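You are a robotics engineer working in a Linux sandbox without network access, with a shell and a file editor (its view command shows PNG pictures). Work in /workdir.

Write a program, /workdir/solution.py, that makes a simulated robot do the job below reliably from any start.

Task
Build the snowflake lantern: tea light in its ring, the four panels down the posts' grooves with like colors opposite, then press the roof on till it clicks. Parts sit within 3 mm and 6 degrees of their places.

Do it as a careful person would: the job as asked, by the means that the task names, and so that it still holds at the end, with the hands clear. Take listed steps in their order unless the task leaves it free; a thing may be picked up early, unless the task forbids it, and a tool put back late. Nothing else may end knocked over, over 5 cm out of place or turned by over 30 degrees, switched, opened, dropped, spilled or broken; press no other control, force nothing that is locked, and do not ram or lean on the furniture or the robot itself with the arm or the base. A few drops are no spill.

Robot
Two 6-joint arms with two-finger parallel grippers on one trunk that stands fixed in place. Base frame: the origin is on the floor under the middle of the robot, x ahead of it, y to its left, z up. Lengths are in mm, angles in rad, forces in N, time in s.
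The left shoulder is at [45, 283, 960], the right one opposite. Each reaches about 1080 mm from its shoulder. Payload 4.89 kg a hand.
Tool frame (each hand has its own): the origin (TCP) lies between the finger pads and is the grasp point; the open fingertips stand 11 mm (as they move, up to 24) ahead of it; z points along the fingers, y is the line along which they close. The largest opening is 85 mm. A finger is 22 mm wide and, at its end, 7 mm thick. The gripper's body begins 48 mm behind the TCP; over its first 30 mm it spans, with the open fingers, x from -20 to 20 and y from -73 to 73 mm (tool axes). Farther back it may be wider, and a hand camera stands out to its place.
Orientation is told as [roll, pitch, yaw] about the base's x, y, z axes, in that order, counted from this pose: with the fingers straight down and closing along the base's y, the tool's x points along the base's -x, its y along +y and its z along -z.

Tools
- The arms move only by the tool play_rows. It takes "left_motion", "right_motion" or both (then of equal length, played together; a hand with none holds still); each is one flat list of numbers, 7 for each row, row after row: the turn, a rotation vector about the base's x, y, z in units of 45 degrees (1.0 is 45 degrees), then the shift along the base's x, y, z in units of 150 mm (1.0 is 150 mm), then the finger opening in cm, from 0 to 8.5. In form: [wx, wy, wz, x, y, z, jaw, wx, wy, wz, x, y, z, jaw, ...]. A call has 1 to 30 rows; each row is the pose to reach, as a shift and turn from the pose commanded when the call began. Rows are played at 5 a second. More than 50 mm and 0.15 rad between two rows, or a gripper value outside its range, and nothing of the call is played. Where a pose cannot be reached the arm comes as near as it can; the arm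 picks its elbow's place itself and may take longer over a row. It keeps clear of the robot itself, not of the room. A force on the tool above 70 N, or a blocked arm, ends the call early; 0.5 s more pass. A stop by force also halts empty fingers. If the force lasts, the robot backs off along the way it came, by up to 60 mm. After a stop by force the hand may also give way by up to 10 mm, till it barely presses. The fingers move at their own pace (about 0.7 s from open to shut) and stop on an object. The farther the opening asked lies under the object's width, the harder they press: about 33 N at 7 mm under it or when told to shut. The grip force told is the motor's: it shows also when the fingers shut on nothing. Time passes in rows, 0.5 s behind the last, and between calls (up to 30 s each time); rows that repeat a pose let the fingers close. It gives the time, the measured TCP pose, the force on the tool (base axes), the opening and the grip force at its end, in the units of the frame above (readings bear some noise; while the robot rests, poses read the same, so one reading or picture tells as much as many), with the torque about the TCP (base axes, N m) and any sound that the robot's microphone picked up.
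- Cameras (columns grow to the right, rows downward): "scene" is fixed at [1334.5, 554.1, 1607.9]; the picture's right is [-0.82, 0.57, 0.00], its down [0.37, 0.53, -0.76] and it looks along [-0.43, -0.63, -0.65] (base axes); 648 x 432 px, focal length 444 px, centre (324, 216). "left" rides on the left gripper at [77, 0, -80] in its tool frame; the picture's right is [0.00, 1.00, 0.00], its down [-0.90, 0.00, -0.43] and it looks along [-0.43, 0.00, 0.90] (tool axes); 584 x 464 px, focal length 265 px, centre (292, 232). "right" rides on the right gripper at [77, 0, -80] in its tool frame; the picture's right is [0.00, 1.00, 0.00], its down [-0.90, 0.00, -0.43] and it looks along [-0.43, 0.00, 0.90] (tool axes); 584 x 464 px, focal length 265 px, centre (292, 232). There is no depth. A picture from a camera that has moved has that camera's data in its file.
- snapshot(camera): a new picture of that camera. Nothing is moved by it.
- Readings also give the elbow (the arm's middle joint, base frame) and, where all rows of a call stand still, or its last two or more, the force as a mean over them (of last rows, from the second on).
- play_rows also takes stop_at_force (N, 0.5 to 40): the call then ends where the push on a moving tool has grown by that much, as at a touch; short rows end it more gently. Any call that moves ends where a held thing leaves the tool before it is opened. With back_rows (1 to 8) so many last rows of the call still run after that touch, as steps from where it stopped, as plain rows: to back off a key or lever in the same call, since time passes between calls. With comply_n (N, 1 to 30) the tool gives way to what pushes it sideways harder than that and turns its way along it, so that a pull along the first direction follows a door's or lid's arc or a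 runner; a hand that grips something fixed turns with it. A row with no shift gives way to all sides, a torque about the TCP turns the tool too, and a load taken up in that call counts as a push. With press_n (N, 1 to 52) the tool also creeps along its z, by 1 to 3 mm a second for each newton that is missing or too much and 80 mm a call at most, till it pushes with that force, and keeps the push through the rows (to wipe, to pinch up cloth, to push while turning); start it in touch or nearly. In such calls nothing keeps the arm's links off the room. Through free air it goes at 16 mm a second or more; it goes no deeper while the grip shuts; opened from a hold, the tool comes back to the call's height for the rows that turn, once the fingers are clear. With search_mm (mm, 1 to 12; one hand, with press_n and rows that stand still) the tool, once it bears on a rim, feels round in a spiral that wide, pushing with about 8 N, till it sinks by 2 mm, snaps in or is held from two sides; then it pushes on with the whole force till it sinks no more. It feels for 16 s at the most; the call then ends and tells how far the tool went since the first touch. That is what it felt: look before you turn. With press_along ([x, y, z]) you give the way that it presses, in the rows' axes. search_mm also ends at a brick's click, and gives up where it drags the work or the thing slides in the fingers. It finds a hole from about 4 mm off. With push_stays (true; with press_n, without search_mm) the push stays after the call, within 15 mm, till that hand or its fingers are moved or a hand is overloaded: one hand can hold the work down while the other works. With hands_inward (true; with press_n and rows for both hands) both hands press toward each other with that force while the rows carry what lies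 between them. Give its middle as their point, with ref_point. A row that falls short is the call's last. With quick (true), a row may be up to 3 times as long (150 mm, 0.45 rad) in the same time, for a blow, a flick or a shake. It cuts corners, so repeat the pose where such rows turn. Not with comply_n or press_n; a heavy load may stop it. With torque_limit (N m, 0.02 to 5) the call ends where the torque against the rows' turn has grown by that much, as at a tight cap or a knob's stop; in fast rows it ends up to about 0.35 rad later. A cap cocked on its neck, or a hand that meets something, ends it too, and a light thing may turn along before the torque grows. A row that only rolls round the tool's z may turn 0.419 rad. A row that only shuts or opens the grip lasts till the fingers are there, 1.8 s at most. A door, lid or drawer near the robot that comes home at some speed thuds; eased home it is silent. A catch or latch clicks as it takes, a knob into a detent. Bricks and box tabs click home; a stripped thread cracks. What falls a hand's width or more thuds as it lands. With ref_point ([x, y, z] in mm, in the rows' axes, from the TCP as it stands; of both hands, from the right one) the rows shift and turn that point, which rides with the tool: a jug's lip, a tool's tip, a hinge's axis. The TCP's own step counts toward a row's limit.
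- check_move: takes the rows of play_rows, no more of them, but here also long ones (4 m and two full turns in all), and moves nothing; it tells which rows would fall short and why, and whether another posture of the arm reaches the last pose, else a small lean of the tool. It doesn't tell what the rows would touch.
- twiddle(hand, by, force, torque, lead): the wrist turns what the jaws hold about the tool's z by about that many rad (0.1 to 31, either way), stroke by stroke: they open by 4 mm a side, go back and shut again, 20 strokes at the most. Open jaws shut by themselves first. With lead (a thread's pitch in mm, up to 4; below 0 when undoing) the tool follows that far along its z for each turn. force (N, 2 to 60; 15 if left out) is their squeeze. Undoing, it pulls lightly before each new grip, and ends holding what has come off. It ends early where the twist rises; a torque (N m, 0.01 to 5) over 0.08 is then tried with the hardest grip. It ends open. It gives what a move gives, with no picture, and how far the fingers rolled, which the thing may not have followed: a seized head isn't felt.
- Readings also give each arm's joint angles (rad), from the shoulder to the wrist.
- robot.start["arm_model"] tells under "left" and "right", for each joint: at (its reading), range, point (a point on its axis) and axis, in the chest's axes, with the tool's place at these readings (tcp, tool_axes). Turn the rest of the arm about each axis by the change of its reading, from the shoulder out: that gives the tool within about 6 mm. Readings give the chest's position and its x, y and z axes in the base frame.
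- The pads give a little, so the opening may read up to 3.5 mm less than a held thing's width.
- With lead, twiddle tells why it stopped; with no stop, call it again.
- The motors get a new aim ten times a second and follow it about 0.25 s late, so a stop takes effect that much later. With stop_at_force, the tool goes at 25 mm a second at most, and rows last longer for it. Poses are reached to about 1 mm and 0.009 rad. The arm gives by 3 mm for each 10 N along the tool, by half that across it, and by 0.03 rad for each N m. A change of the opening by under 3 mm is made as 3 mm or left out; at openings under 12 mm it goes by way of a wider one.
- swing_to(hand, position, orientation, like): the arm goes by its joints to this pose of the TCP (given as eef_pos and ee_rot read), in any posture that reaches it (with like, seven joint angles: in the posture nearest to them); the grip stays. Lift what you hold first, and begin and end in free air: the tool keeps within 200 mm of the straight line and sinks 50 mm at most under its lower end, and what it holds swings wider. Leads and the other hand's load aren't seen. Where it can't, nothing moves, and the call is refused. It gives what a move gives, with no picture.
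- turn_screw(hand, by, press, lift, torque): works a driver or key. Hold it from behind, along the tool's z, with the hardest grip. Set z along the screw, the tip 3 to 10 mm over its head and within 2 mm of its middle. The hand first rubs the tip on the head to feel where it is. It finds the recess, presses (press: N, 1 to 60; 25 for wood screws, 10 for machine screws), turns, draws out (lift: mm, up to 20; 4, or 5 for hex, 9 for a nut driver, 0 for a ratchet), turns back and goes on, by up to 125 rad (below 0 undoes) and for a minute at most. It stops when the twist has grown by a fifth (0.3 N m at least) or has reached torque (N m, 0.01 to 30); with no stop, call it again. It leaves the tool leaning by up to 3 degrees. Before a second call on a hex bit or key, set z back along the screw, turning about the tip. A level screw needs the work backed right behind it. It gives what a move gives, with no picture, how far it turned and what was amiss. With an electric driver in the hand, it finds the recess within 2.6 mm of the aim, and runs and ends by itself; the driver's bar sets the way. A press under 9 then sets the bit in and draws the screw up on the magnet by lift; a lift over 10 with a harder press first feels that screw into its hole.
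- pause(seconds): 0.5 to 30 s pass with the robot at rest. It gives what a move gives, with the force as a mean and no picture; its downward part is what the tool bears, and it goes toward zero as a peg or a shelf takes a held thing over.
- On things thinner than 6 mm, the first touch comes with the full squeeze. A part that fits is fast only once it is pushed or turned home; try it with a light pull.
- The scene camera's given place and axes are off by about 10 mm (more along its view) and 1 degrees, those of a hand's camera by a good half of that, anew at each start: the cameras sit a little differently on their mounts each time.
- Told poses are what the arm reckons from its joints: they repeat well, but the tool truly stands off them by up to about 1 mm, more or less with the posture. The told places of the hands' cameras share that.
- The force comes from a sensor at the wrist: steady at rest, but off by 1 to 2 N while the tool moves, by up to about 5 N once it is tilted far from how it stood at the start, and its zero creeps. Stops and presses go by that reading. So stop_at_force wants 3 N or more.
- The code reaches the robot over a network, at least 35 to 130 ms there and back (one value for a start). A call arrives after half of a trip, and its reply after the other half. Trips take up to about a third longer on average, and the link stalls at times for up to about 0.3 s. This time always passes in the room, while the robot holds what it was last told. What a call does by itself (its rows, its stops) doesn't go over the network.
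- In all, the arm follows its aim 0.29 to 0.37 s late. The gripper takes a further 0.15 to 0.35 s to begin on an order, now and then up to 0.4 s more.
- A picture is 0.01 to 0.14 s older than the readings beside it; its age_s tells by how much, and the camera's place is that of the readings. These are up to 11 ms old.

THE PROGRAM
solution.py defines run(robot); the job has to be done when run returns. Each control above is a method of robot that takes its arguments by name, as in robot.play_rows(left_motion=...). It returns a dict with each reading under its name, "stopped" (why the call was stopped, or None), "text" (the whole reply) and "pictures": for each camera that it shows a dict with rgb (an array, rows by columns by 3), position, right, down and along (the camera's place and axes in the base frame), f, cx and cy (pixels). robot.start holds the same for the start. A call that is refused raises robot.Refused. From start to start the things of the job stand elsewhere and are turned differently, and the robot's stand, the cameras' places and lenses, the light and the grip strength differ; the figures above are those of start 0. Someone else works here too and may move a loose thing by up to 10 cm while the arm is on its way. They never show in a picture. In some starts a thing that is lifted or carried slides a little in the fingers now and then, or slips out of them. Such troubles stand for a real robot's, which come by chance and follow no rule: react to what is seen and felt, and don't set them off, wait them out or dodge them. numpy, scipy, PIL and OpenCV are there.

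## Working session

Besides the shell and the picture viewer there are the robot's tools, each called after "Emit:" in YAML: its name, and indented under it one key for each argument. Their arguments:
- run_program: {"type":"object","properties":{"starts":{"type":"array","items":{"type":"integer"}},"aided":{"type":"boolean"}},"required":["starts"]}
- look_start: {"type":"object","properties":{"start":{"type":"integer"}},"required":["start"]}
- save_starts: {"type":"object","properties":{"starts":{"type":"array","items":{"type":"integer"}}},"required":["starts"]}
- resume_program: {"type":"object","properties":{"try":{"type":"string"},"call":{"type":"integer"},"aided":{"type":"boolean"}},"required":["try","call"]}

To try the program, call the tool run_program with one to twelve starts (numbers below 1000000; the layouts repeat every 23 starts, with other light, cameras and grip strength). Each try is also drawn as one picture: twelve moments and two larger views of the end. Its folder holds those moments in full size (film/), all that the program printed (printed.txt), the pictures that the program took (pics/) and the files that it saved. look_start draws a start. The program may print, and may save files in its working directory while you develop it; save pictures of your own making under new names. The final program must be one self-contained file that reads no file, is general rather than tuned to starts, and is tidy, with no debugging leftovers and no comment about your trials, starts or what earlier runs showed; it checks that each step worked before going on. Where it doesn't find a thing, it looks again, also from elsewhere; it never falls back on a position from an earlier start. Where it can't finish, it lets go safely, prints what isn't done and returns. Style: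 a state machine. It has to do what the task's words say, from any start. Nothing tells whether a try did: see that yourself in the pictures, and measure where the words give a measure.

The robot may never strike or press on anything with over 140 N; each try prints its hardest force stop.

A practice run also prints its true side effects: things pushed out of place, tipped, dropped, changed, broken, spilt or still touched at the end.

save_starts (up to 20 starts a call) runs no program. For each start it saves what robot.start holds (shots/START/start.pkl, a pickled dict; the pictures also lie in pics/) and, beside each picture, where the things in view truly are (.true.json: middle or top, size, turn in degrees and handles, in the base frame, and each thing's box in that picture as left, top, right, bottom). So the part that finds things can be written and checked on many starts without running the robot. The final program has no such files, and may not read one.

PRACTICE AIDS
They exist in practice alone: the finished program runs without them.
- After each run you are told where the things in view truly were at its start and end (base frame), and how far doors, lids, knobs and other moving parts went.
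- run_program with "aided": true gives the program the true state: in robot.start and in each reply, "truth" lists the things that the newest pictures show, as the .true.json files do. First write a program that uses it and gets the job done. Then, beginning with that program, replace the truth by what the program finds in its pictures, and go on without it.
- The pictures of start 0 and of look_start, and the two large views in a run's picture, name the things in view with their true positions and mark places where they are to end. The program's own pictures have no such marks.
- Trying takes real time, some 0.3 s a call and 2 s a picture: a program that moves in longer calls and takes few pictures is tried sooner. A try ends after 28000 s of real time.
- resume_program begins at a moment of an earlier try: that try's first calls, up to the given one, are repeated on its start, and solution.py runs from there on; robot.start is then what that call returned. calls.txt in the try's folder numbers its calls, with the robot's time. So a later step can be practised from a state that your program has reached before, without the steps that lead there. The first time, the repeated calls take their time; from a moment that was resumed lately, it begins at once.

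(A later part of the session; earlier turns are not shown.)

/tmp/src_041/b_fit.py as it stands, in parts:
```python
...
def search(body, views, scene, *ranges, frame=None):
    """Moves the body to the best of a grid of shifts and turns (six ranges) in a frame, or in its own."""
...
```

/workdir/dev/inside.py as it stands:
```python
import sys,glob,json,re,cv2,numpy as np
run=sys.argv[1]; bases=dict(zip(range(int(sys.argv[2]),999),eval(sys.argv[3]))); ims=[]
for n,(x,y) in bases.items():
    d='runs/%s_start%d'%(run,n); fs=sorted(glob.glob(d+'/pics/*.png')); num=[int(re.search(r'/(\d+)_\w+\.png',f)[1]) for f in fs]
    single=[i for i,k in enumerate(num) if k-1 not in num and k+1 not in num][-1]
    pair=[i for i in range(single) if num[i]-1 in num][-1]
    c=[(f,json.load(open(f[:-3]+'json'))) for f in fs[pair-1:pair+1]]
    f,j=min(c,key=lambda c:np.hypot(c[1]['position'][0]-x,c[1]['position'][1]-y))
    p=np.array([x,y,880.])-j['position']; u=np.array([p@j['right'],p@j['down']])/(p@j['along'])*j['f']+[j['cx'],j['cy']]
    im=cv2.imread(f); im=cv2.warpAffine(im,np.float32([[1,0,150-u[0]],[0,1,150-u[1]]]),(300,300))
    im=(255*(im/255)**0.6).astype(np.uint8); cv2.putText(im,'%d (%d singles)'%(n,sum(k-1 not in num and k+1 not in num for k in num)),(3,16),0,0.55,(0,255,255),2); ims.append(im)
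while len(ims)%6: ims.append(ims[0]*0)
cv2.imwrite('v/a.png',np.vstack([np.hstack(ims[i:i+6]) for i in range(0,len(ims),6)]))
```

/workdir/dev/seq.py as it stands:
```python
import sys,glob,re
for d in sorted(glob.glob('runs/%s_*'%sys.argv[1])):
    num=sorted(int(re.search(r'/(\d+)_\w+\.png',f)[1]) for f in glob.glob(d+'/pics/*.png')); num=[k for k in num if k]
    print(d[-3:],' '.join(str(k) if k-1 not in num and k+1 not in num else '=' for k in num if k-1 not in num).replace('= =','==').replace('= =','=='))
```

View /workdir/v/a.png

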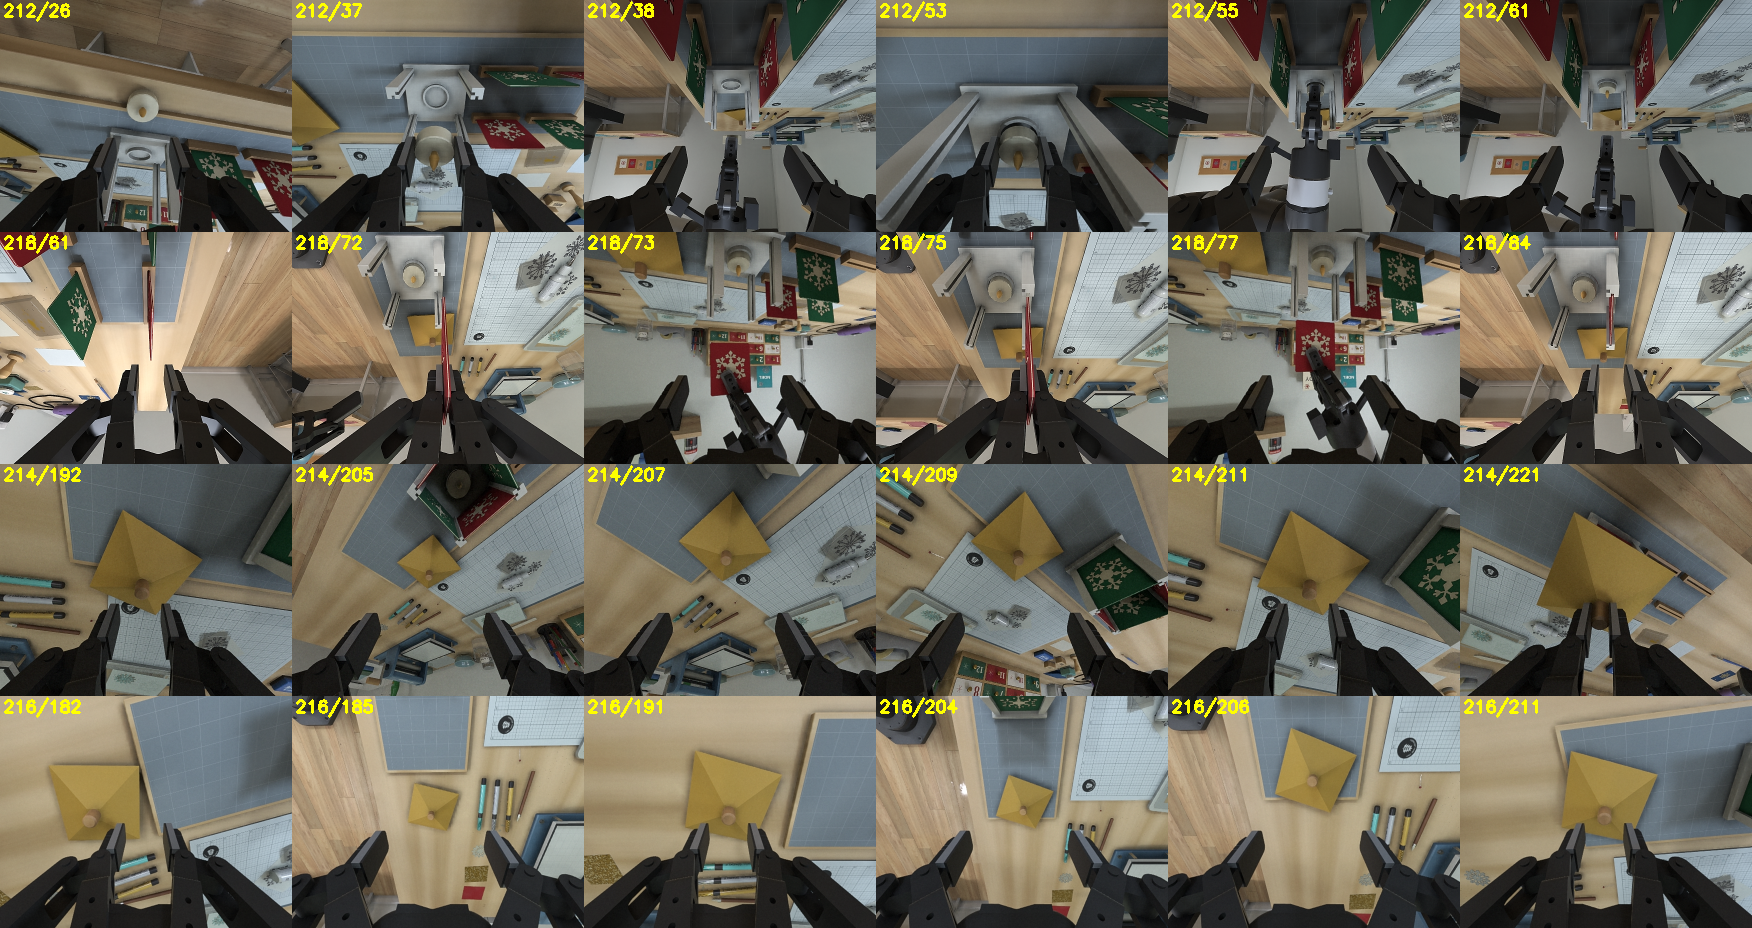

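```bash
cd /workdir && python3 - <<'E'
import glob,re,json,cv2,numpy as np
for s,a in ((214,192),(216,182)):
    fs=[f for f in sorted(glob.glob('runs/041_start%d/pics/*.png'%s)) if not '/000_' in f]
    num=[int(re.search(r'/(\d+)_\w+\.png',f)[1]) for f in fs]
    calls=[l.split() for l in open('runs/041_start%d/calls.txt'%s) if l[0].isdigit()]
    snaps=[i for i,c in enumerate(calls) if c[-1]=='snapshot']; print(s,len(snaps),len(num))
    m=dict(zip(snaps,num)); i0=snaps[num.index(a)]
    print(' '.join('%s:%s%s'%(c[0],c[1],'[pic %d]'%m[i] if i in m else '') for i,c in enumerate(calls) if i0<=i<i0+28))
    print(sorted(glob.glob('runs/041_start%d/film/*'%s))[-5:])
E
```

```text
214 54 54
161:304.9[pic 192] 162:306.1 163:307.8 164:308.7 165:310.2 166:311.9 167:313.2 168:314.6 169:316.1 170:317.4 171:321.7 172:326.1 173:326.1[pic 205] 174:328.5 175:328.6[pic 207] 176:332.4 177:332.4[pic 209] 178:334.8 179:334.9[pic 211] 180:336.0 181:337.7 182:338.6 183:340.1 184:341.6 185:342.9 186:345.6 187:349.2 188:349.3[pic 221]
['runs/041_start214/film/07_181s.png', 'runs/041_start214/film/08_218s.png', 'runs/041_start214/film/09_273s.png', 'runs/041_start214/film/10_322s.png', 'runs/041_start214/film/11_374s.png']
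216 60 60
150:315.5[pic 182] 151:319.4 152:319.5[pic 185] 153:322.1 154:322.2[pic 187] 155:327.3 156:327.4[pic 189] 157:330.5 158:330.6[pic 191] 159:331.9 160:333.7 161:334.7 162:336.1 163:337.9 164:339.3 165:341.7 166:343.3 167:344.7 168:348.3 169:352.8 170:352.9[pic 204] 171:355.4 172:355.5[pic 206] 173:360.6 174:360.7[pic 209] 175:364.0 176:364.1[pic 211] 177:365.3
['runs/041_start216/film/07_191s.png', 'runs/041_start216/film/08_243s.png', 'runs/041_start216/film/09_287s.png', 'runs/041_start216/film/10_361s.png', 'runs/041_start216/film/11_418s.png']
```

Emit:
run_program:
  starts: [219,220,221,222,223,224,225,226,227,228,229,230]

```text
start 219: the program ran to its end; ended at 362 s after 206 calls; force stops 0; side effects: none; picture: runs/042_start219/film.png
truly, at the start (base frame, mm): battery tea light middle [861.0, -210.0, 826.0], turned -49.0 degrees; red lantern panel middle [744.0, 122.0, 856.0], turned -90.0 degrees; green lantern panel middle [832.0, 122.0, 856.0], turned -90.0 degrees; red lantern panel middle [832.0, 14.0, 856.0], turned -90.0 degrees; green lantern panel middle [744.0, 14.0, 856.0], turned -90.0 degrees; lantern roof middle [776.0, -393.0, 836.0], turned 135.0 degrees
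truly, at the end (base frame, mm): red lantern panel middle [788.0, -141.0, 868.0], turned -180.0 degrees; green lantern panel middle [748.0, -100.0, 868.0], turned -90.0 degrees; red lantern panel middle [788.0, -59.0, 868.0], turned 0.0 degrees; green lantern panel middle [829.0, -100.0, 868.0], turned 90.0 degrees; lantern roof middle [788.0, -100.0, 938.0], turned 180.0 degrees
The lantern is built.

start 220: the program ran to its end; ended at 362 s after 180 calls; force stops 0; side effects: none; picture: runs/042_start220/film.png
truly, at the start (base frame, mm): battery tea light middle [913.0, -275.0, 826.0], turned 21.0 degrees; red lantern panel middle [794.0, 122.0, 856.0], turned -90.0 degrees; green lantern panel middle [882.0, 122.0, 856.0], turned -90.0 degrees; red lantern panel middle [882.0, 14.0, 856.0], turned -90.0 degrees; green lantern panel middle [794.0, 14.0, 856.0], turned -90.0 degrees; lantern roof middle [805.0, -387.0, 837.0], turned -88.0 degrees; lantern base middle [838.0, -100.0, 862.0], turned -90.0 degrees
truly, at the end (base frame, mm): red lantern panel middle [797.0, -100.0, 868.0], turned 90.0 degrees; green lantern panel middle [838.0, -59.0, 868.0], turned 0.0 degrees; green lantern panel middle [838.0, -141.0, 868.0], turned 0.0 degrees; lantern roof middle [838.0, -100.0, 938.0], turned -90.0 degrees
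The lantern is built.

start 221: the program ran to its end; ended at 363 s after 189 calls; force stops 0; side effects: none; picture: runs/042_start221/film.png
truly, at the start (base frame, mm): battery tea light middle [731.0, -257.0, 823.0], turned 92.0 degrees; red lantern panel middle [794.0, 72.0, 856.0], turned -90.0 degrees; green lantern panel middle [882.0, 72.0, 856.0], turned -90.0 degrees; red lantern panel middle [882.0, -36.0, 856.0], turned -90.0 degrees; green lantern panel middle [794.0, -36.0, 856.0], turned -90.0 degrees; lantern roof middle [917.0, -349.0, 837.0], turned 48.0 degrees
truly, at the end (base frame, mm): red lantern panel middle [797.0, -150.0, 868.0], turned -90.0 degrees; green lantern panel middle [838.0, -109.0, 868.0], turned 0.0 degrees; lantern roof middle [838.0, -150.0, 938.0], turned 90.0 degrees
The lantern is built.

start 222: the program ran to its end; ended at 371 s after 197 calls; force stops 0; side effects: none; picture: runs/042_start222/film.png
truly, at the start (base frame, mm): battery tea light middle [722.0, -112.0, 821.0], turned 37.0 degrees; red lantern panel middle [794.0, 222.0, 856.0], turned -90.0 degrees; green lantern panel middle [882.0, 222.0, 856.0], turned -90.0 degrees; red lantern panel middle [882.0, 114.0, 856.0], turned -90.0 degrees; green lantern panel middle [794.0, 114.0, 856.0], turned -90.0 degrees; lantern roof middle [899.0, -205.0, 837.0], turned -125.0 degrees; lantern base middle [838.0, 0.0, 862.0], turned -90.0 degrees; lantern project board middle [838.0, 0.0, 812.0], turned -90.0 degrees
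truly, at the end (base frame, mm): red lantern panel middle [879.0, -1.0, 868.0], turned -90.0 degrees; green lantern panel middle [838.0, 41.0, 868.0], turned 0.0 degrees; red lantern panel middle [797.0, 0.0, 868.0], turned 90.0 degrees; green lantern panel middle [838.0, -42.0, 868.0], turned 180.0 degrees; lantern roof middle [838.0, 0.0, 938.0], turned -90.0 degrees
The lantern is built.

start 223: the program ran to its end; ended at 387 s after 214 calls; force stops 0; side effects: none; picture: runs/042_start223/film.png
truly, at the start (base frame, mm): battery tea light middle [830.0, 113.0, 826.0], turned 131.0 degrees; red lantern panel middle [694.0, 272.0, 856.0], turned -90.0 degrees; green lantern panel middle [782.0, 272.0, 856.0], turned -90.0 degrees; red lantern panel middle [782.0, 164.0, 856.0], turned -90.0 degrees; green lantern panel middle [694.0, 164.0, 856.0], turned -90.0 degrees; lantern roof middle [830.0, -127.0, 837.0], turned 24.0 degrees; lantern base middle [738.0, 50.0, 862.0], turned -90.0 degrees; lantern project board middle [738.0, 50.0, 812.0], turned -90.0 degrees
truly, at the end (base frame, mm): green lantern panel middle [738.0, 9.0, 868.0], turned 0.0 degrees; red lantern panel middle [697.0, 50.0, 868.0], turned 90.0 degrees; green lantern panel middle [738.0, 91.0, 868.0], turned 0.0 degrees; lantern roof middle [738.0, 50.0, 938.0], turned 0.0 degrees
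The lantern is built.

start 224: the program ran to its end; ended at 339 s after 185 calls; force stops 0; side effects: none; picture: runs/042_start224/film.png
truly, at the start (base frame, mm): battery tea light middle [800.0, -253.0, 826.0], turned 81.0 degrees; red lantern panel middle [694.0, 72.0, 856.0], turned -90.0 degrees; green lantern panel middle [782.0, 72.0, 856.0], turned -90.0 degrees; red lantern panel middle [782.0, -36.0, 856.0], turned -90.0 degrees; green lantern panel middle [694.0, -36.0, 856.0], turned -90.0 degrees; lantern roof middle [679.0, -328.0, 837.0], turned 37.0 degrees; lantern base middle [738.0, -150.0, 862.0], turned -90.0 degrees; lantern project board middle [738.0, -150.0, 812.0], turned -90.0 degrees
truly, at the end (base frame, mm): red lantern panel middle [779.0, -150.0, 868.0], turned 90.0 degrees; green lantern panel middle [737.0, -191.0, 868.0], turned 0.0 degrees; red lantern panel middle [697.0, -150.0, 868.0], turned -90.0 degrees; green lantern panel middle [738.0, -109.0, 868.0], turned 0.0 degrees; lantern roof middle [738.0, -150.0, 938.0], turned 0.0 degrees; lantern base middle [738.0, -150.0, 862.0], turned -90.0 degrees
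The lantern is built.

start 225: the program ran to its end; ended at 432 s after 253 calls; force stops 0; side effects: none; picture: runs/042_start225/film.png
truly, at the start (base frame, mm): battery tea light middle [837.0, 30.0, 826.0], turned 116.0 degrees; red lantern panel middle [794.0, 122.0, 856.0], turned -90.0 degrees; green lantern panel middle [882.0, 122.0, 856.0], turned -90.0 degrees; red lantern panel middle [882.0, 14.0, 856.0], turned -90.0 degrees; green lantern panel middle [794.0, 14.0, 856.0], turned -90.0 degrees; lantern roof middle [893.0, -329.0, 837.0], turned 148.0 degrees; lantern base middle [838.0, -100.0, 862.0], turned -90.0 degrees; lantern project board middle [838.0, -100.0, 812.0], turned -90.0 degrees
truly, at the end (base frame, mm): red lantern panel middle [797.0, -100.0, 868.0], turned 90.0 degrees; green lantern panel middle [838.0, -59.0, 868.0], turned 0.0 degrees; red lantern panel middle [879.0, -100.0, 868.0], turned -90.0 degrees; lantern roof middle [838.0, -100.0, 938.0], turned -180.0 degrees
The lantern is built.

start 226: the program ran to its end; ended at 334 s after 172 calls; force stops 0; side effects: none; picture: runs/042_start226/film.png
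truly, at the start (base frame, mm): battery tea light middle [724.0, -108.0, 822.0], turned -48.0 degrees; red lantern panel middle [794.0, 172.0, 856.0], turned -90.0 degrees; green lantern panel middle [882.0, 172.0, 856.0], turned -90.0 degrees; red lantern panel middle [882.0, 64.0, 856.0], turned -90.0 degrees; green lantern panel middle [794.0, 64.0, 856.0], turned -90.0 degrees; lantern roof middle [830.0, -313.0, 837.0], turned 132.0 degrees; lantern base middle [838.0, -50.0, 862.0], turned -90.0 degrees; lantern project board middle [838.0, -50.0, 812.0], turned -90.0 degrees
truly, at the end (base frame, mm): green lantern panel middle [838.0, -9.0, 868.0], turned 0.0 degrees; red lantern panel middle [797.0, -50.0, 868.0], turned -90.0 degrees; lantern roof middle [838.0, -50.0, 938.0], turned 90.0 degrees
The lantern is built.

start 227: the program ran to its end; ended at 349 s after 185 calls; force stops 0; side effects: none; picture: runs/042_start227/film.png
truly, at the start (base frame, mm): battery tea light middle [770.0, -158.0, 826.0], turned 104.0 degrees; red lantern panel middle [794.0, 172.0, 856.0], turned -90.0 degrees; green lantern panel middle [882.0, 172.0, 856.0], turned -90.0 degrees; red lantern panel middle [882.0, 64.0, 856.0], turned -90.0 degrees; green lantern panel middle [794.0, 64.0, 856.0], turned -90.0 degrees; lantern roof middle [823.0, -316.0, 837.0], turned -147.0 degrees; lantern base middle [838.0, -50.0, 862.0], turned -90.0 degrees; lantern project board middle [838.0, -50.0, 812.0], turned -90.0 degrees; large acrylic block middle [1005.0, 225.0, 806.0], turned -82.0 degrees
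truly, at the end (base frame, mm): green lantern panel middle [838.0, -9.0, 868.0], turned 0.0 degrees; red lantern panel middle [797.0, -50.0, 868.0], turned -90.0 degrees; lantern roof middle [838.0, -50.0, 938.0], turned -180.0 degrees
The lantern is built.

start 228: the program ran to its end; ended at 367 s after 189 calls; force stops 0; side effects: none; picture: runs/042_start228/film.png
truly, at the start (base frame, mm): battery tea light middle [845.0, -194.0, 826.0], turned -17.0 degrees; red lantern panel middle [794.0, 122.0, 856.0], turned -90.0 degrees; green lantern panel middle [882.0, 122.0, 856.0], turned -90.0 degrees; red lantern panel middle [882.0, 14.0, 856.0], turned -90.0 degrees; green lantern panel middle [794.0, 14.0, 856.0], turned -90.0 degrees; lantern roof middle [825.0, -337.0, 837.0], turned 78.0 degrees; lantern base middle [838.0, -100.0, 862.0], turned -90.0 degrees
truly, at the end (base frame, mm): red lantern panel middle [798.0, -100.0, 868.0], turned 90.0 degrees; green lantern panel middle [838.0, -59.0, 868.0], turned 0.0 degrees; green lantern panel middle [839.0, -141.0, 868.0], turned 0.0 degrees; lantern roof middle [838.0, -100.0, 938.0], turned 90.0 degrees
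The lantern is built.

start 229: the program ran to its end; ended at 450 s after 238 calls; force stops 0; side effects: none; picture: runs/042_start229/film.png
truly, at the start (base frame, mm): battery tea light middle [943.0, 186.0, 824.0], turned 158.0 degrees; red lantern panel middle [794.0, 272.0, 856.0], turned -90.0 degrees; green lantern panel middle [882.0, 272.0, 856.0], turned -90.0 degrees; red lantern panel middle [882.0, 164.0, 856.0], turned -90.0 degrees; green lantern panel middle [794.0, 164.0, 856.0], turned -90.0 degrees; lantern roof middle [869.0, -99.0, 837.0], turned 93.0 degrees
truly, at the end (base frame, mm): red lantern panel middle [797.0, 50.0, 868.0], turned -90.0 degrees; green lantern panel middle [838.0, 91.0, 868.0], turned 0.0 degrees; green lantern panel middle [838.0, 9.0, 868.0], turned 0.0 degrees; lantern roof middle [838.0, 50.0, 938.0], turned 89.0 degrees
The lantern is built.

start 230: the program ran to its end; ended at 358 s after 193 calls; force stops 0; side effects: none; picture: runs/042_start230/film.png
truly, at the start (base frame, mm): battery tea light middle [728.0, -29.0, 822.0], turned 88.0 degrees; red lantern panel middle [794.0, 222.0, 856.0], turned -90.0 degrees; green lantern panel middle [882.0, 222.0, 856.0], turned -90.0 degrees; red lantern panel middle [882.0, 114.0, 856.0], turned -90.0 degrees; green lantern panel middle [794.0, 114.0, 856.0], turned -90.0 degrees; lantern roof middle [938.0, -254.0, 836.0], turned -39.0 degrees; lantern base middle [838.0, 0.0, 862.0], turned -90.0 degrees
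truly, at the end (base frame, mm): green lantern panel middle [838.0, 41.0, 868.0], turned 0.0 degrees; red lantern panel middle [797.0, 0.0, 868.0], turned -90.0 degrees; green lantern panel middle [838.0, -41.0, 868.0], turned 180.0 degrees; lantern roof middle [838.0, 0.0, 938.0], turned 0.0 degrees
The lantern is built.
```

```bash
cd /workdir && python3 dev/inside.py 042 219 "[(788,-100),(838,-100),(838,-150),(838,0),(738,50),(738,-150),(838,-100),(838,-50),(838,-50),(838,-100),(838,50),(838,0)]"; python3 dev/seq.py 042; md5sum solution.py runs/042_start230/solution.py runs/041_start207/solution.py; cat runs/04[12]_*/printed.txt | sort | uniq -c
```

```text
219 2 6 9 11 15 18 21 24 27 ==== 79 === 112 === 141 === 169 === 197 =====
220 2 6 9 11 15 18 21 24 27 29 32 34 37 === 71 === 100 === 129 === 157 === 190 ===
221 2 6 9 11 15 18 21 24 27 === 65 === 96 === 128 ==== 169 === 198 ===
222 2 6 9 11 15 18 20 23 27 === 67 === 103 === 142 === 172 === 202 ===
223 2 6 9 12 16 19 22 25 29 === 62 ==== 100 === 130 === 158 ====== 211 ====
224 2 6 9 11 15 18 21 24 27 === 59 === 89 === 120 === 160 === 187 ====
225 2 6 9 11 15 18 21 24 27 === 59 === 94 === 128 ==== 168 ==== 201 =========
226 2 6 9 11 15 18 21 24 27 === 63 === 93 === 121 === 149 === 176 ===
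227 2 6 9 11 15 18 21 24 27 === 71 === 100 === 132 === 161 === 189 ===
228 2 7 9 12 16 19 22 25 28 === 61 === 94 === 122 ==== 169 === 196 == 220 222
229 2 6 9 12 16 19 21 24 29 = 53 === 95 === 124 === 154 === 181 193 195 198 202 === 228 === 265 267 =
230 2 7 9 12 16 19 21 24 27 === 60 === 94 ==== 136 === 169 === 197 ===
6854e7a8cf476a6dd540f347040cfbd3  solution.py
6854e7a8cf476a6dd540f347040cfbd3  runs/042_start230/solution.py
6854e7a8cf476a6dd540f347040cfbd3  runs/041_start207/solution.py
     24 The lantern is built.
```

View /workdir/v/a.png

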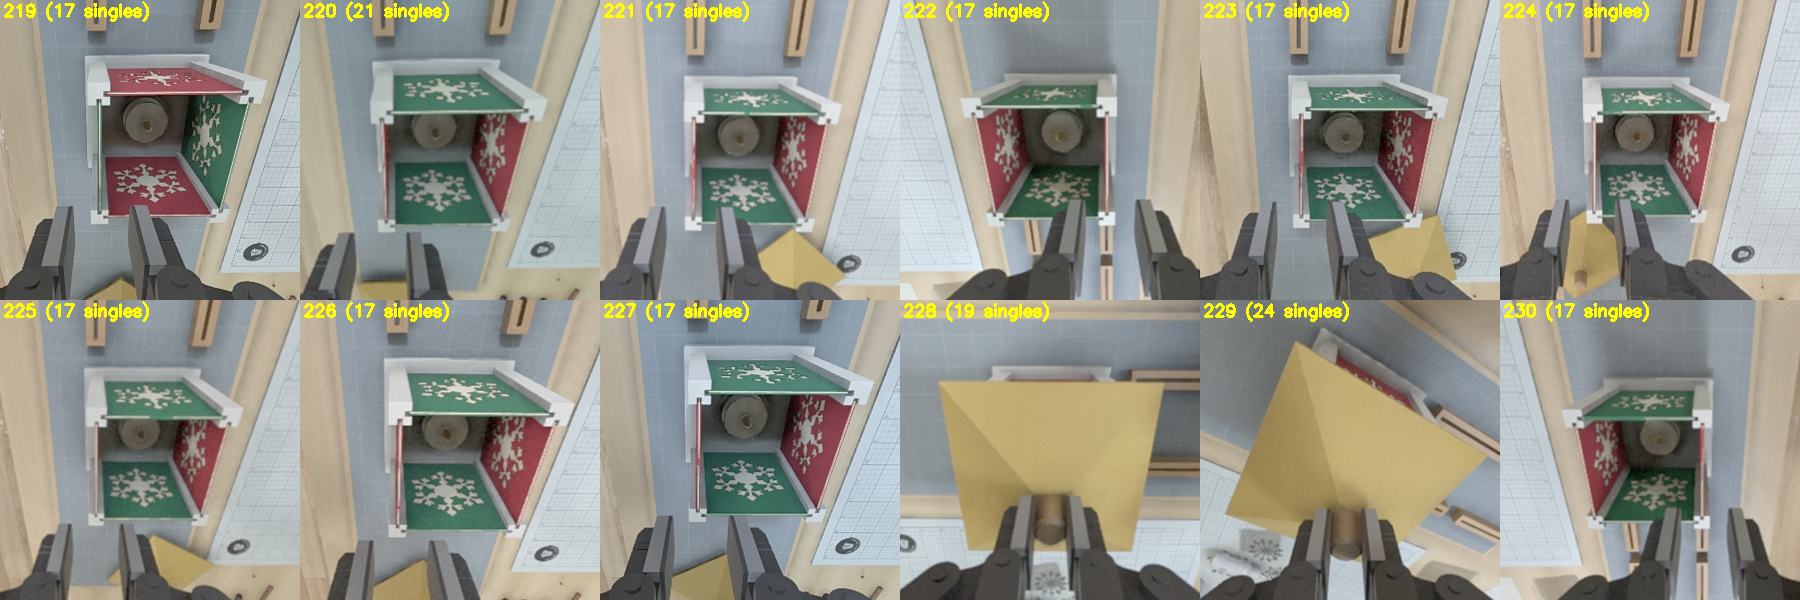

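```bash
cd /workdir && python3 - <<'E'
import glob,re,cv2,numpy as np
def im(s,k):
    f=glob.glob('runs/042_start%d/pics/%03d_*.png'%(s,k))[0]
    i=cv2.resize(cv2.imread(f),(292,232),interpolation=cv2.INTER_AREA); i=(255*(i/255)**0.7).astype(np.uint8); cv2.putText(i,'%d/%d'%(s,k),(3,16),0,0.55,(0,255,255),2); return i
def nums(s,a,b): return [k for k in sorted(int(re.search(r'/(\d+)_\w+\.png',f)[1]) for f in glob.glob('runs/042_start%d/pics/*.png'%s)) if a<=k<=b]
a=[(228,k) for k in nums(228,0,195)[-2:]]+[(229,k) for k in nums(229,0,227)[-2:]]+[(220,27),(220,37)]
b=[(229,k) for k in (181,193,195,198,202)]+[(229,nums(229,203,230)[0])]
n=nums(225,202,400); c=[(225,k) for k in (n[0],n[1],n[5],n[9],n[13],n[-1])]
cv2.imwrite('v/a.png',np.vstack([np.hstack([im(*x) for x in r]) for r in (a,b,c)]))
for s,a,cnt in ((229,181,14),(225,201,75),(220,27,6)):
    num=nums(s,1,999); calls=[l.split() for l in open('runs/042_start%d/calls.txt'%s) if l[0].isdigit()]
    snaps=[i for i,c in enumerate(calls) if c[-1]=='snapshot']; m=dict(zip(snaps,num)); i0=snaps[num.index(a)]
    print(s,' '.join('%s%s'%(c[1],'[pic %d]'%m[i] if i in m else '') for i,c in enumerate(calls) if i0<=i<i0+cnt))
E
```

```text
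229 309.6[pic 181] 310.7 313.9 314.8 316.3 318.1 319.4 321.0 322.3 326.7 329.5 329.5[pic 193] 331.7 331.8[pic 195]
225 338.7[pic 201] 339.9 341.6 342.6 344.2 345.8 347.1 350.0 354.5 354.6[pic 210] 354.7[pic 211] 356.4 357.4 358.4 359.3 360.3 361.2 363.1 365.0 366.0 366.1[pic 222] 366.2[pic 223] 367.4 368.4 369.4 369.5[pic 227] 369.6[pic 228] 370.9 371.8 372.8 373.7 373.9[pic 233] 374.0[pic 234] 375.2 376.2 377.2 378.1 379.1 380.1 381.1 382.0 383.0 384.0 384.1[pic 246] 384.2[pic 247] 385.5 386.5 387.4 388.4 389.4 390.3 391.3 392.3 393.2 393.3[pic 257] 393.5[pic 258] 394.7 395.7 396.6 397.6 398.6 399.6 400.5 401.5 402.5 402.6[pic 269] 402.7[pic 270] 403.9 404.9 405.9 406.8 407.8 408.8 409.7 410.7
220 55.3[pic 27] 57.5 57.6[pic 29] 61.0 61.1[pic 32] 65.3
```

View /workdir/v/a.png

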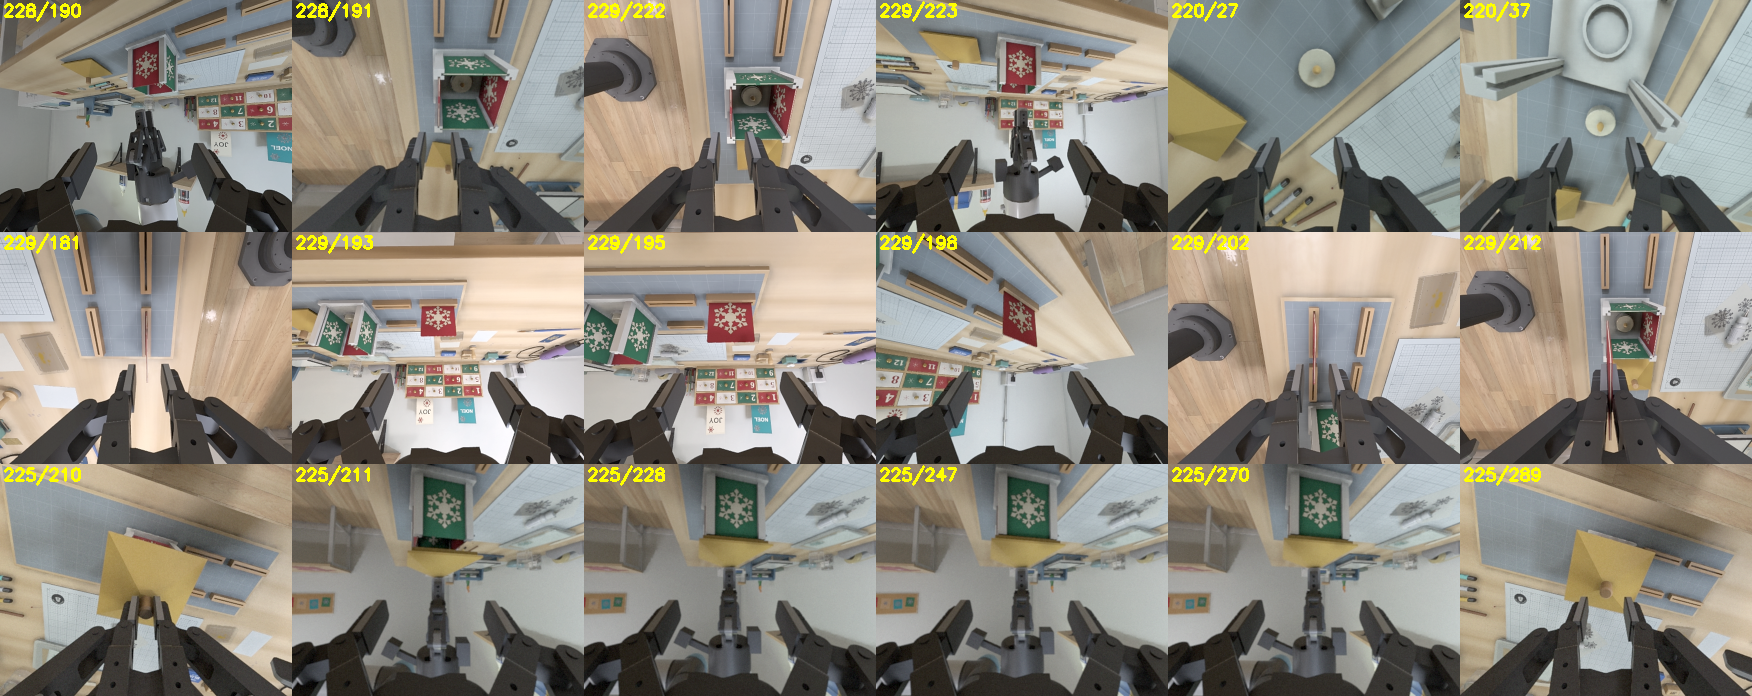

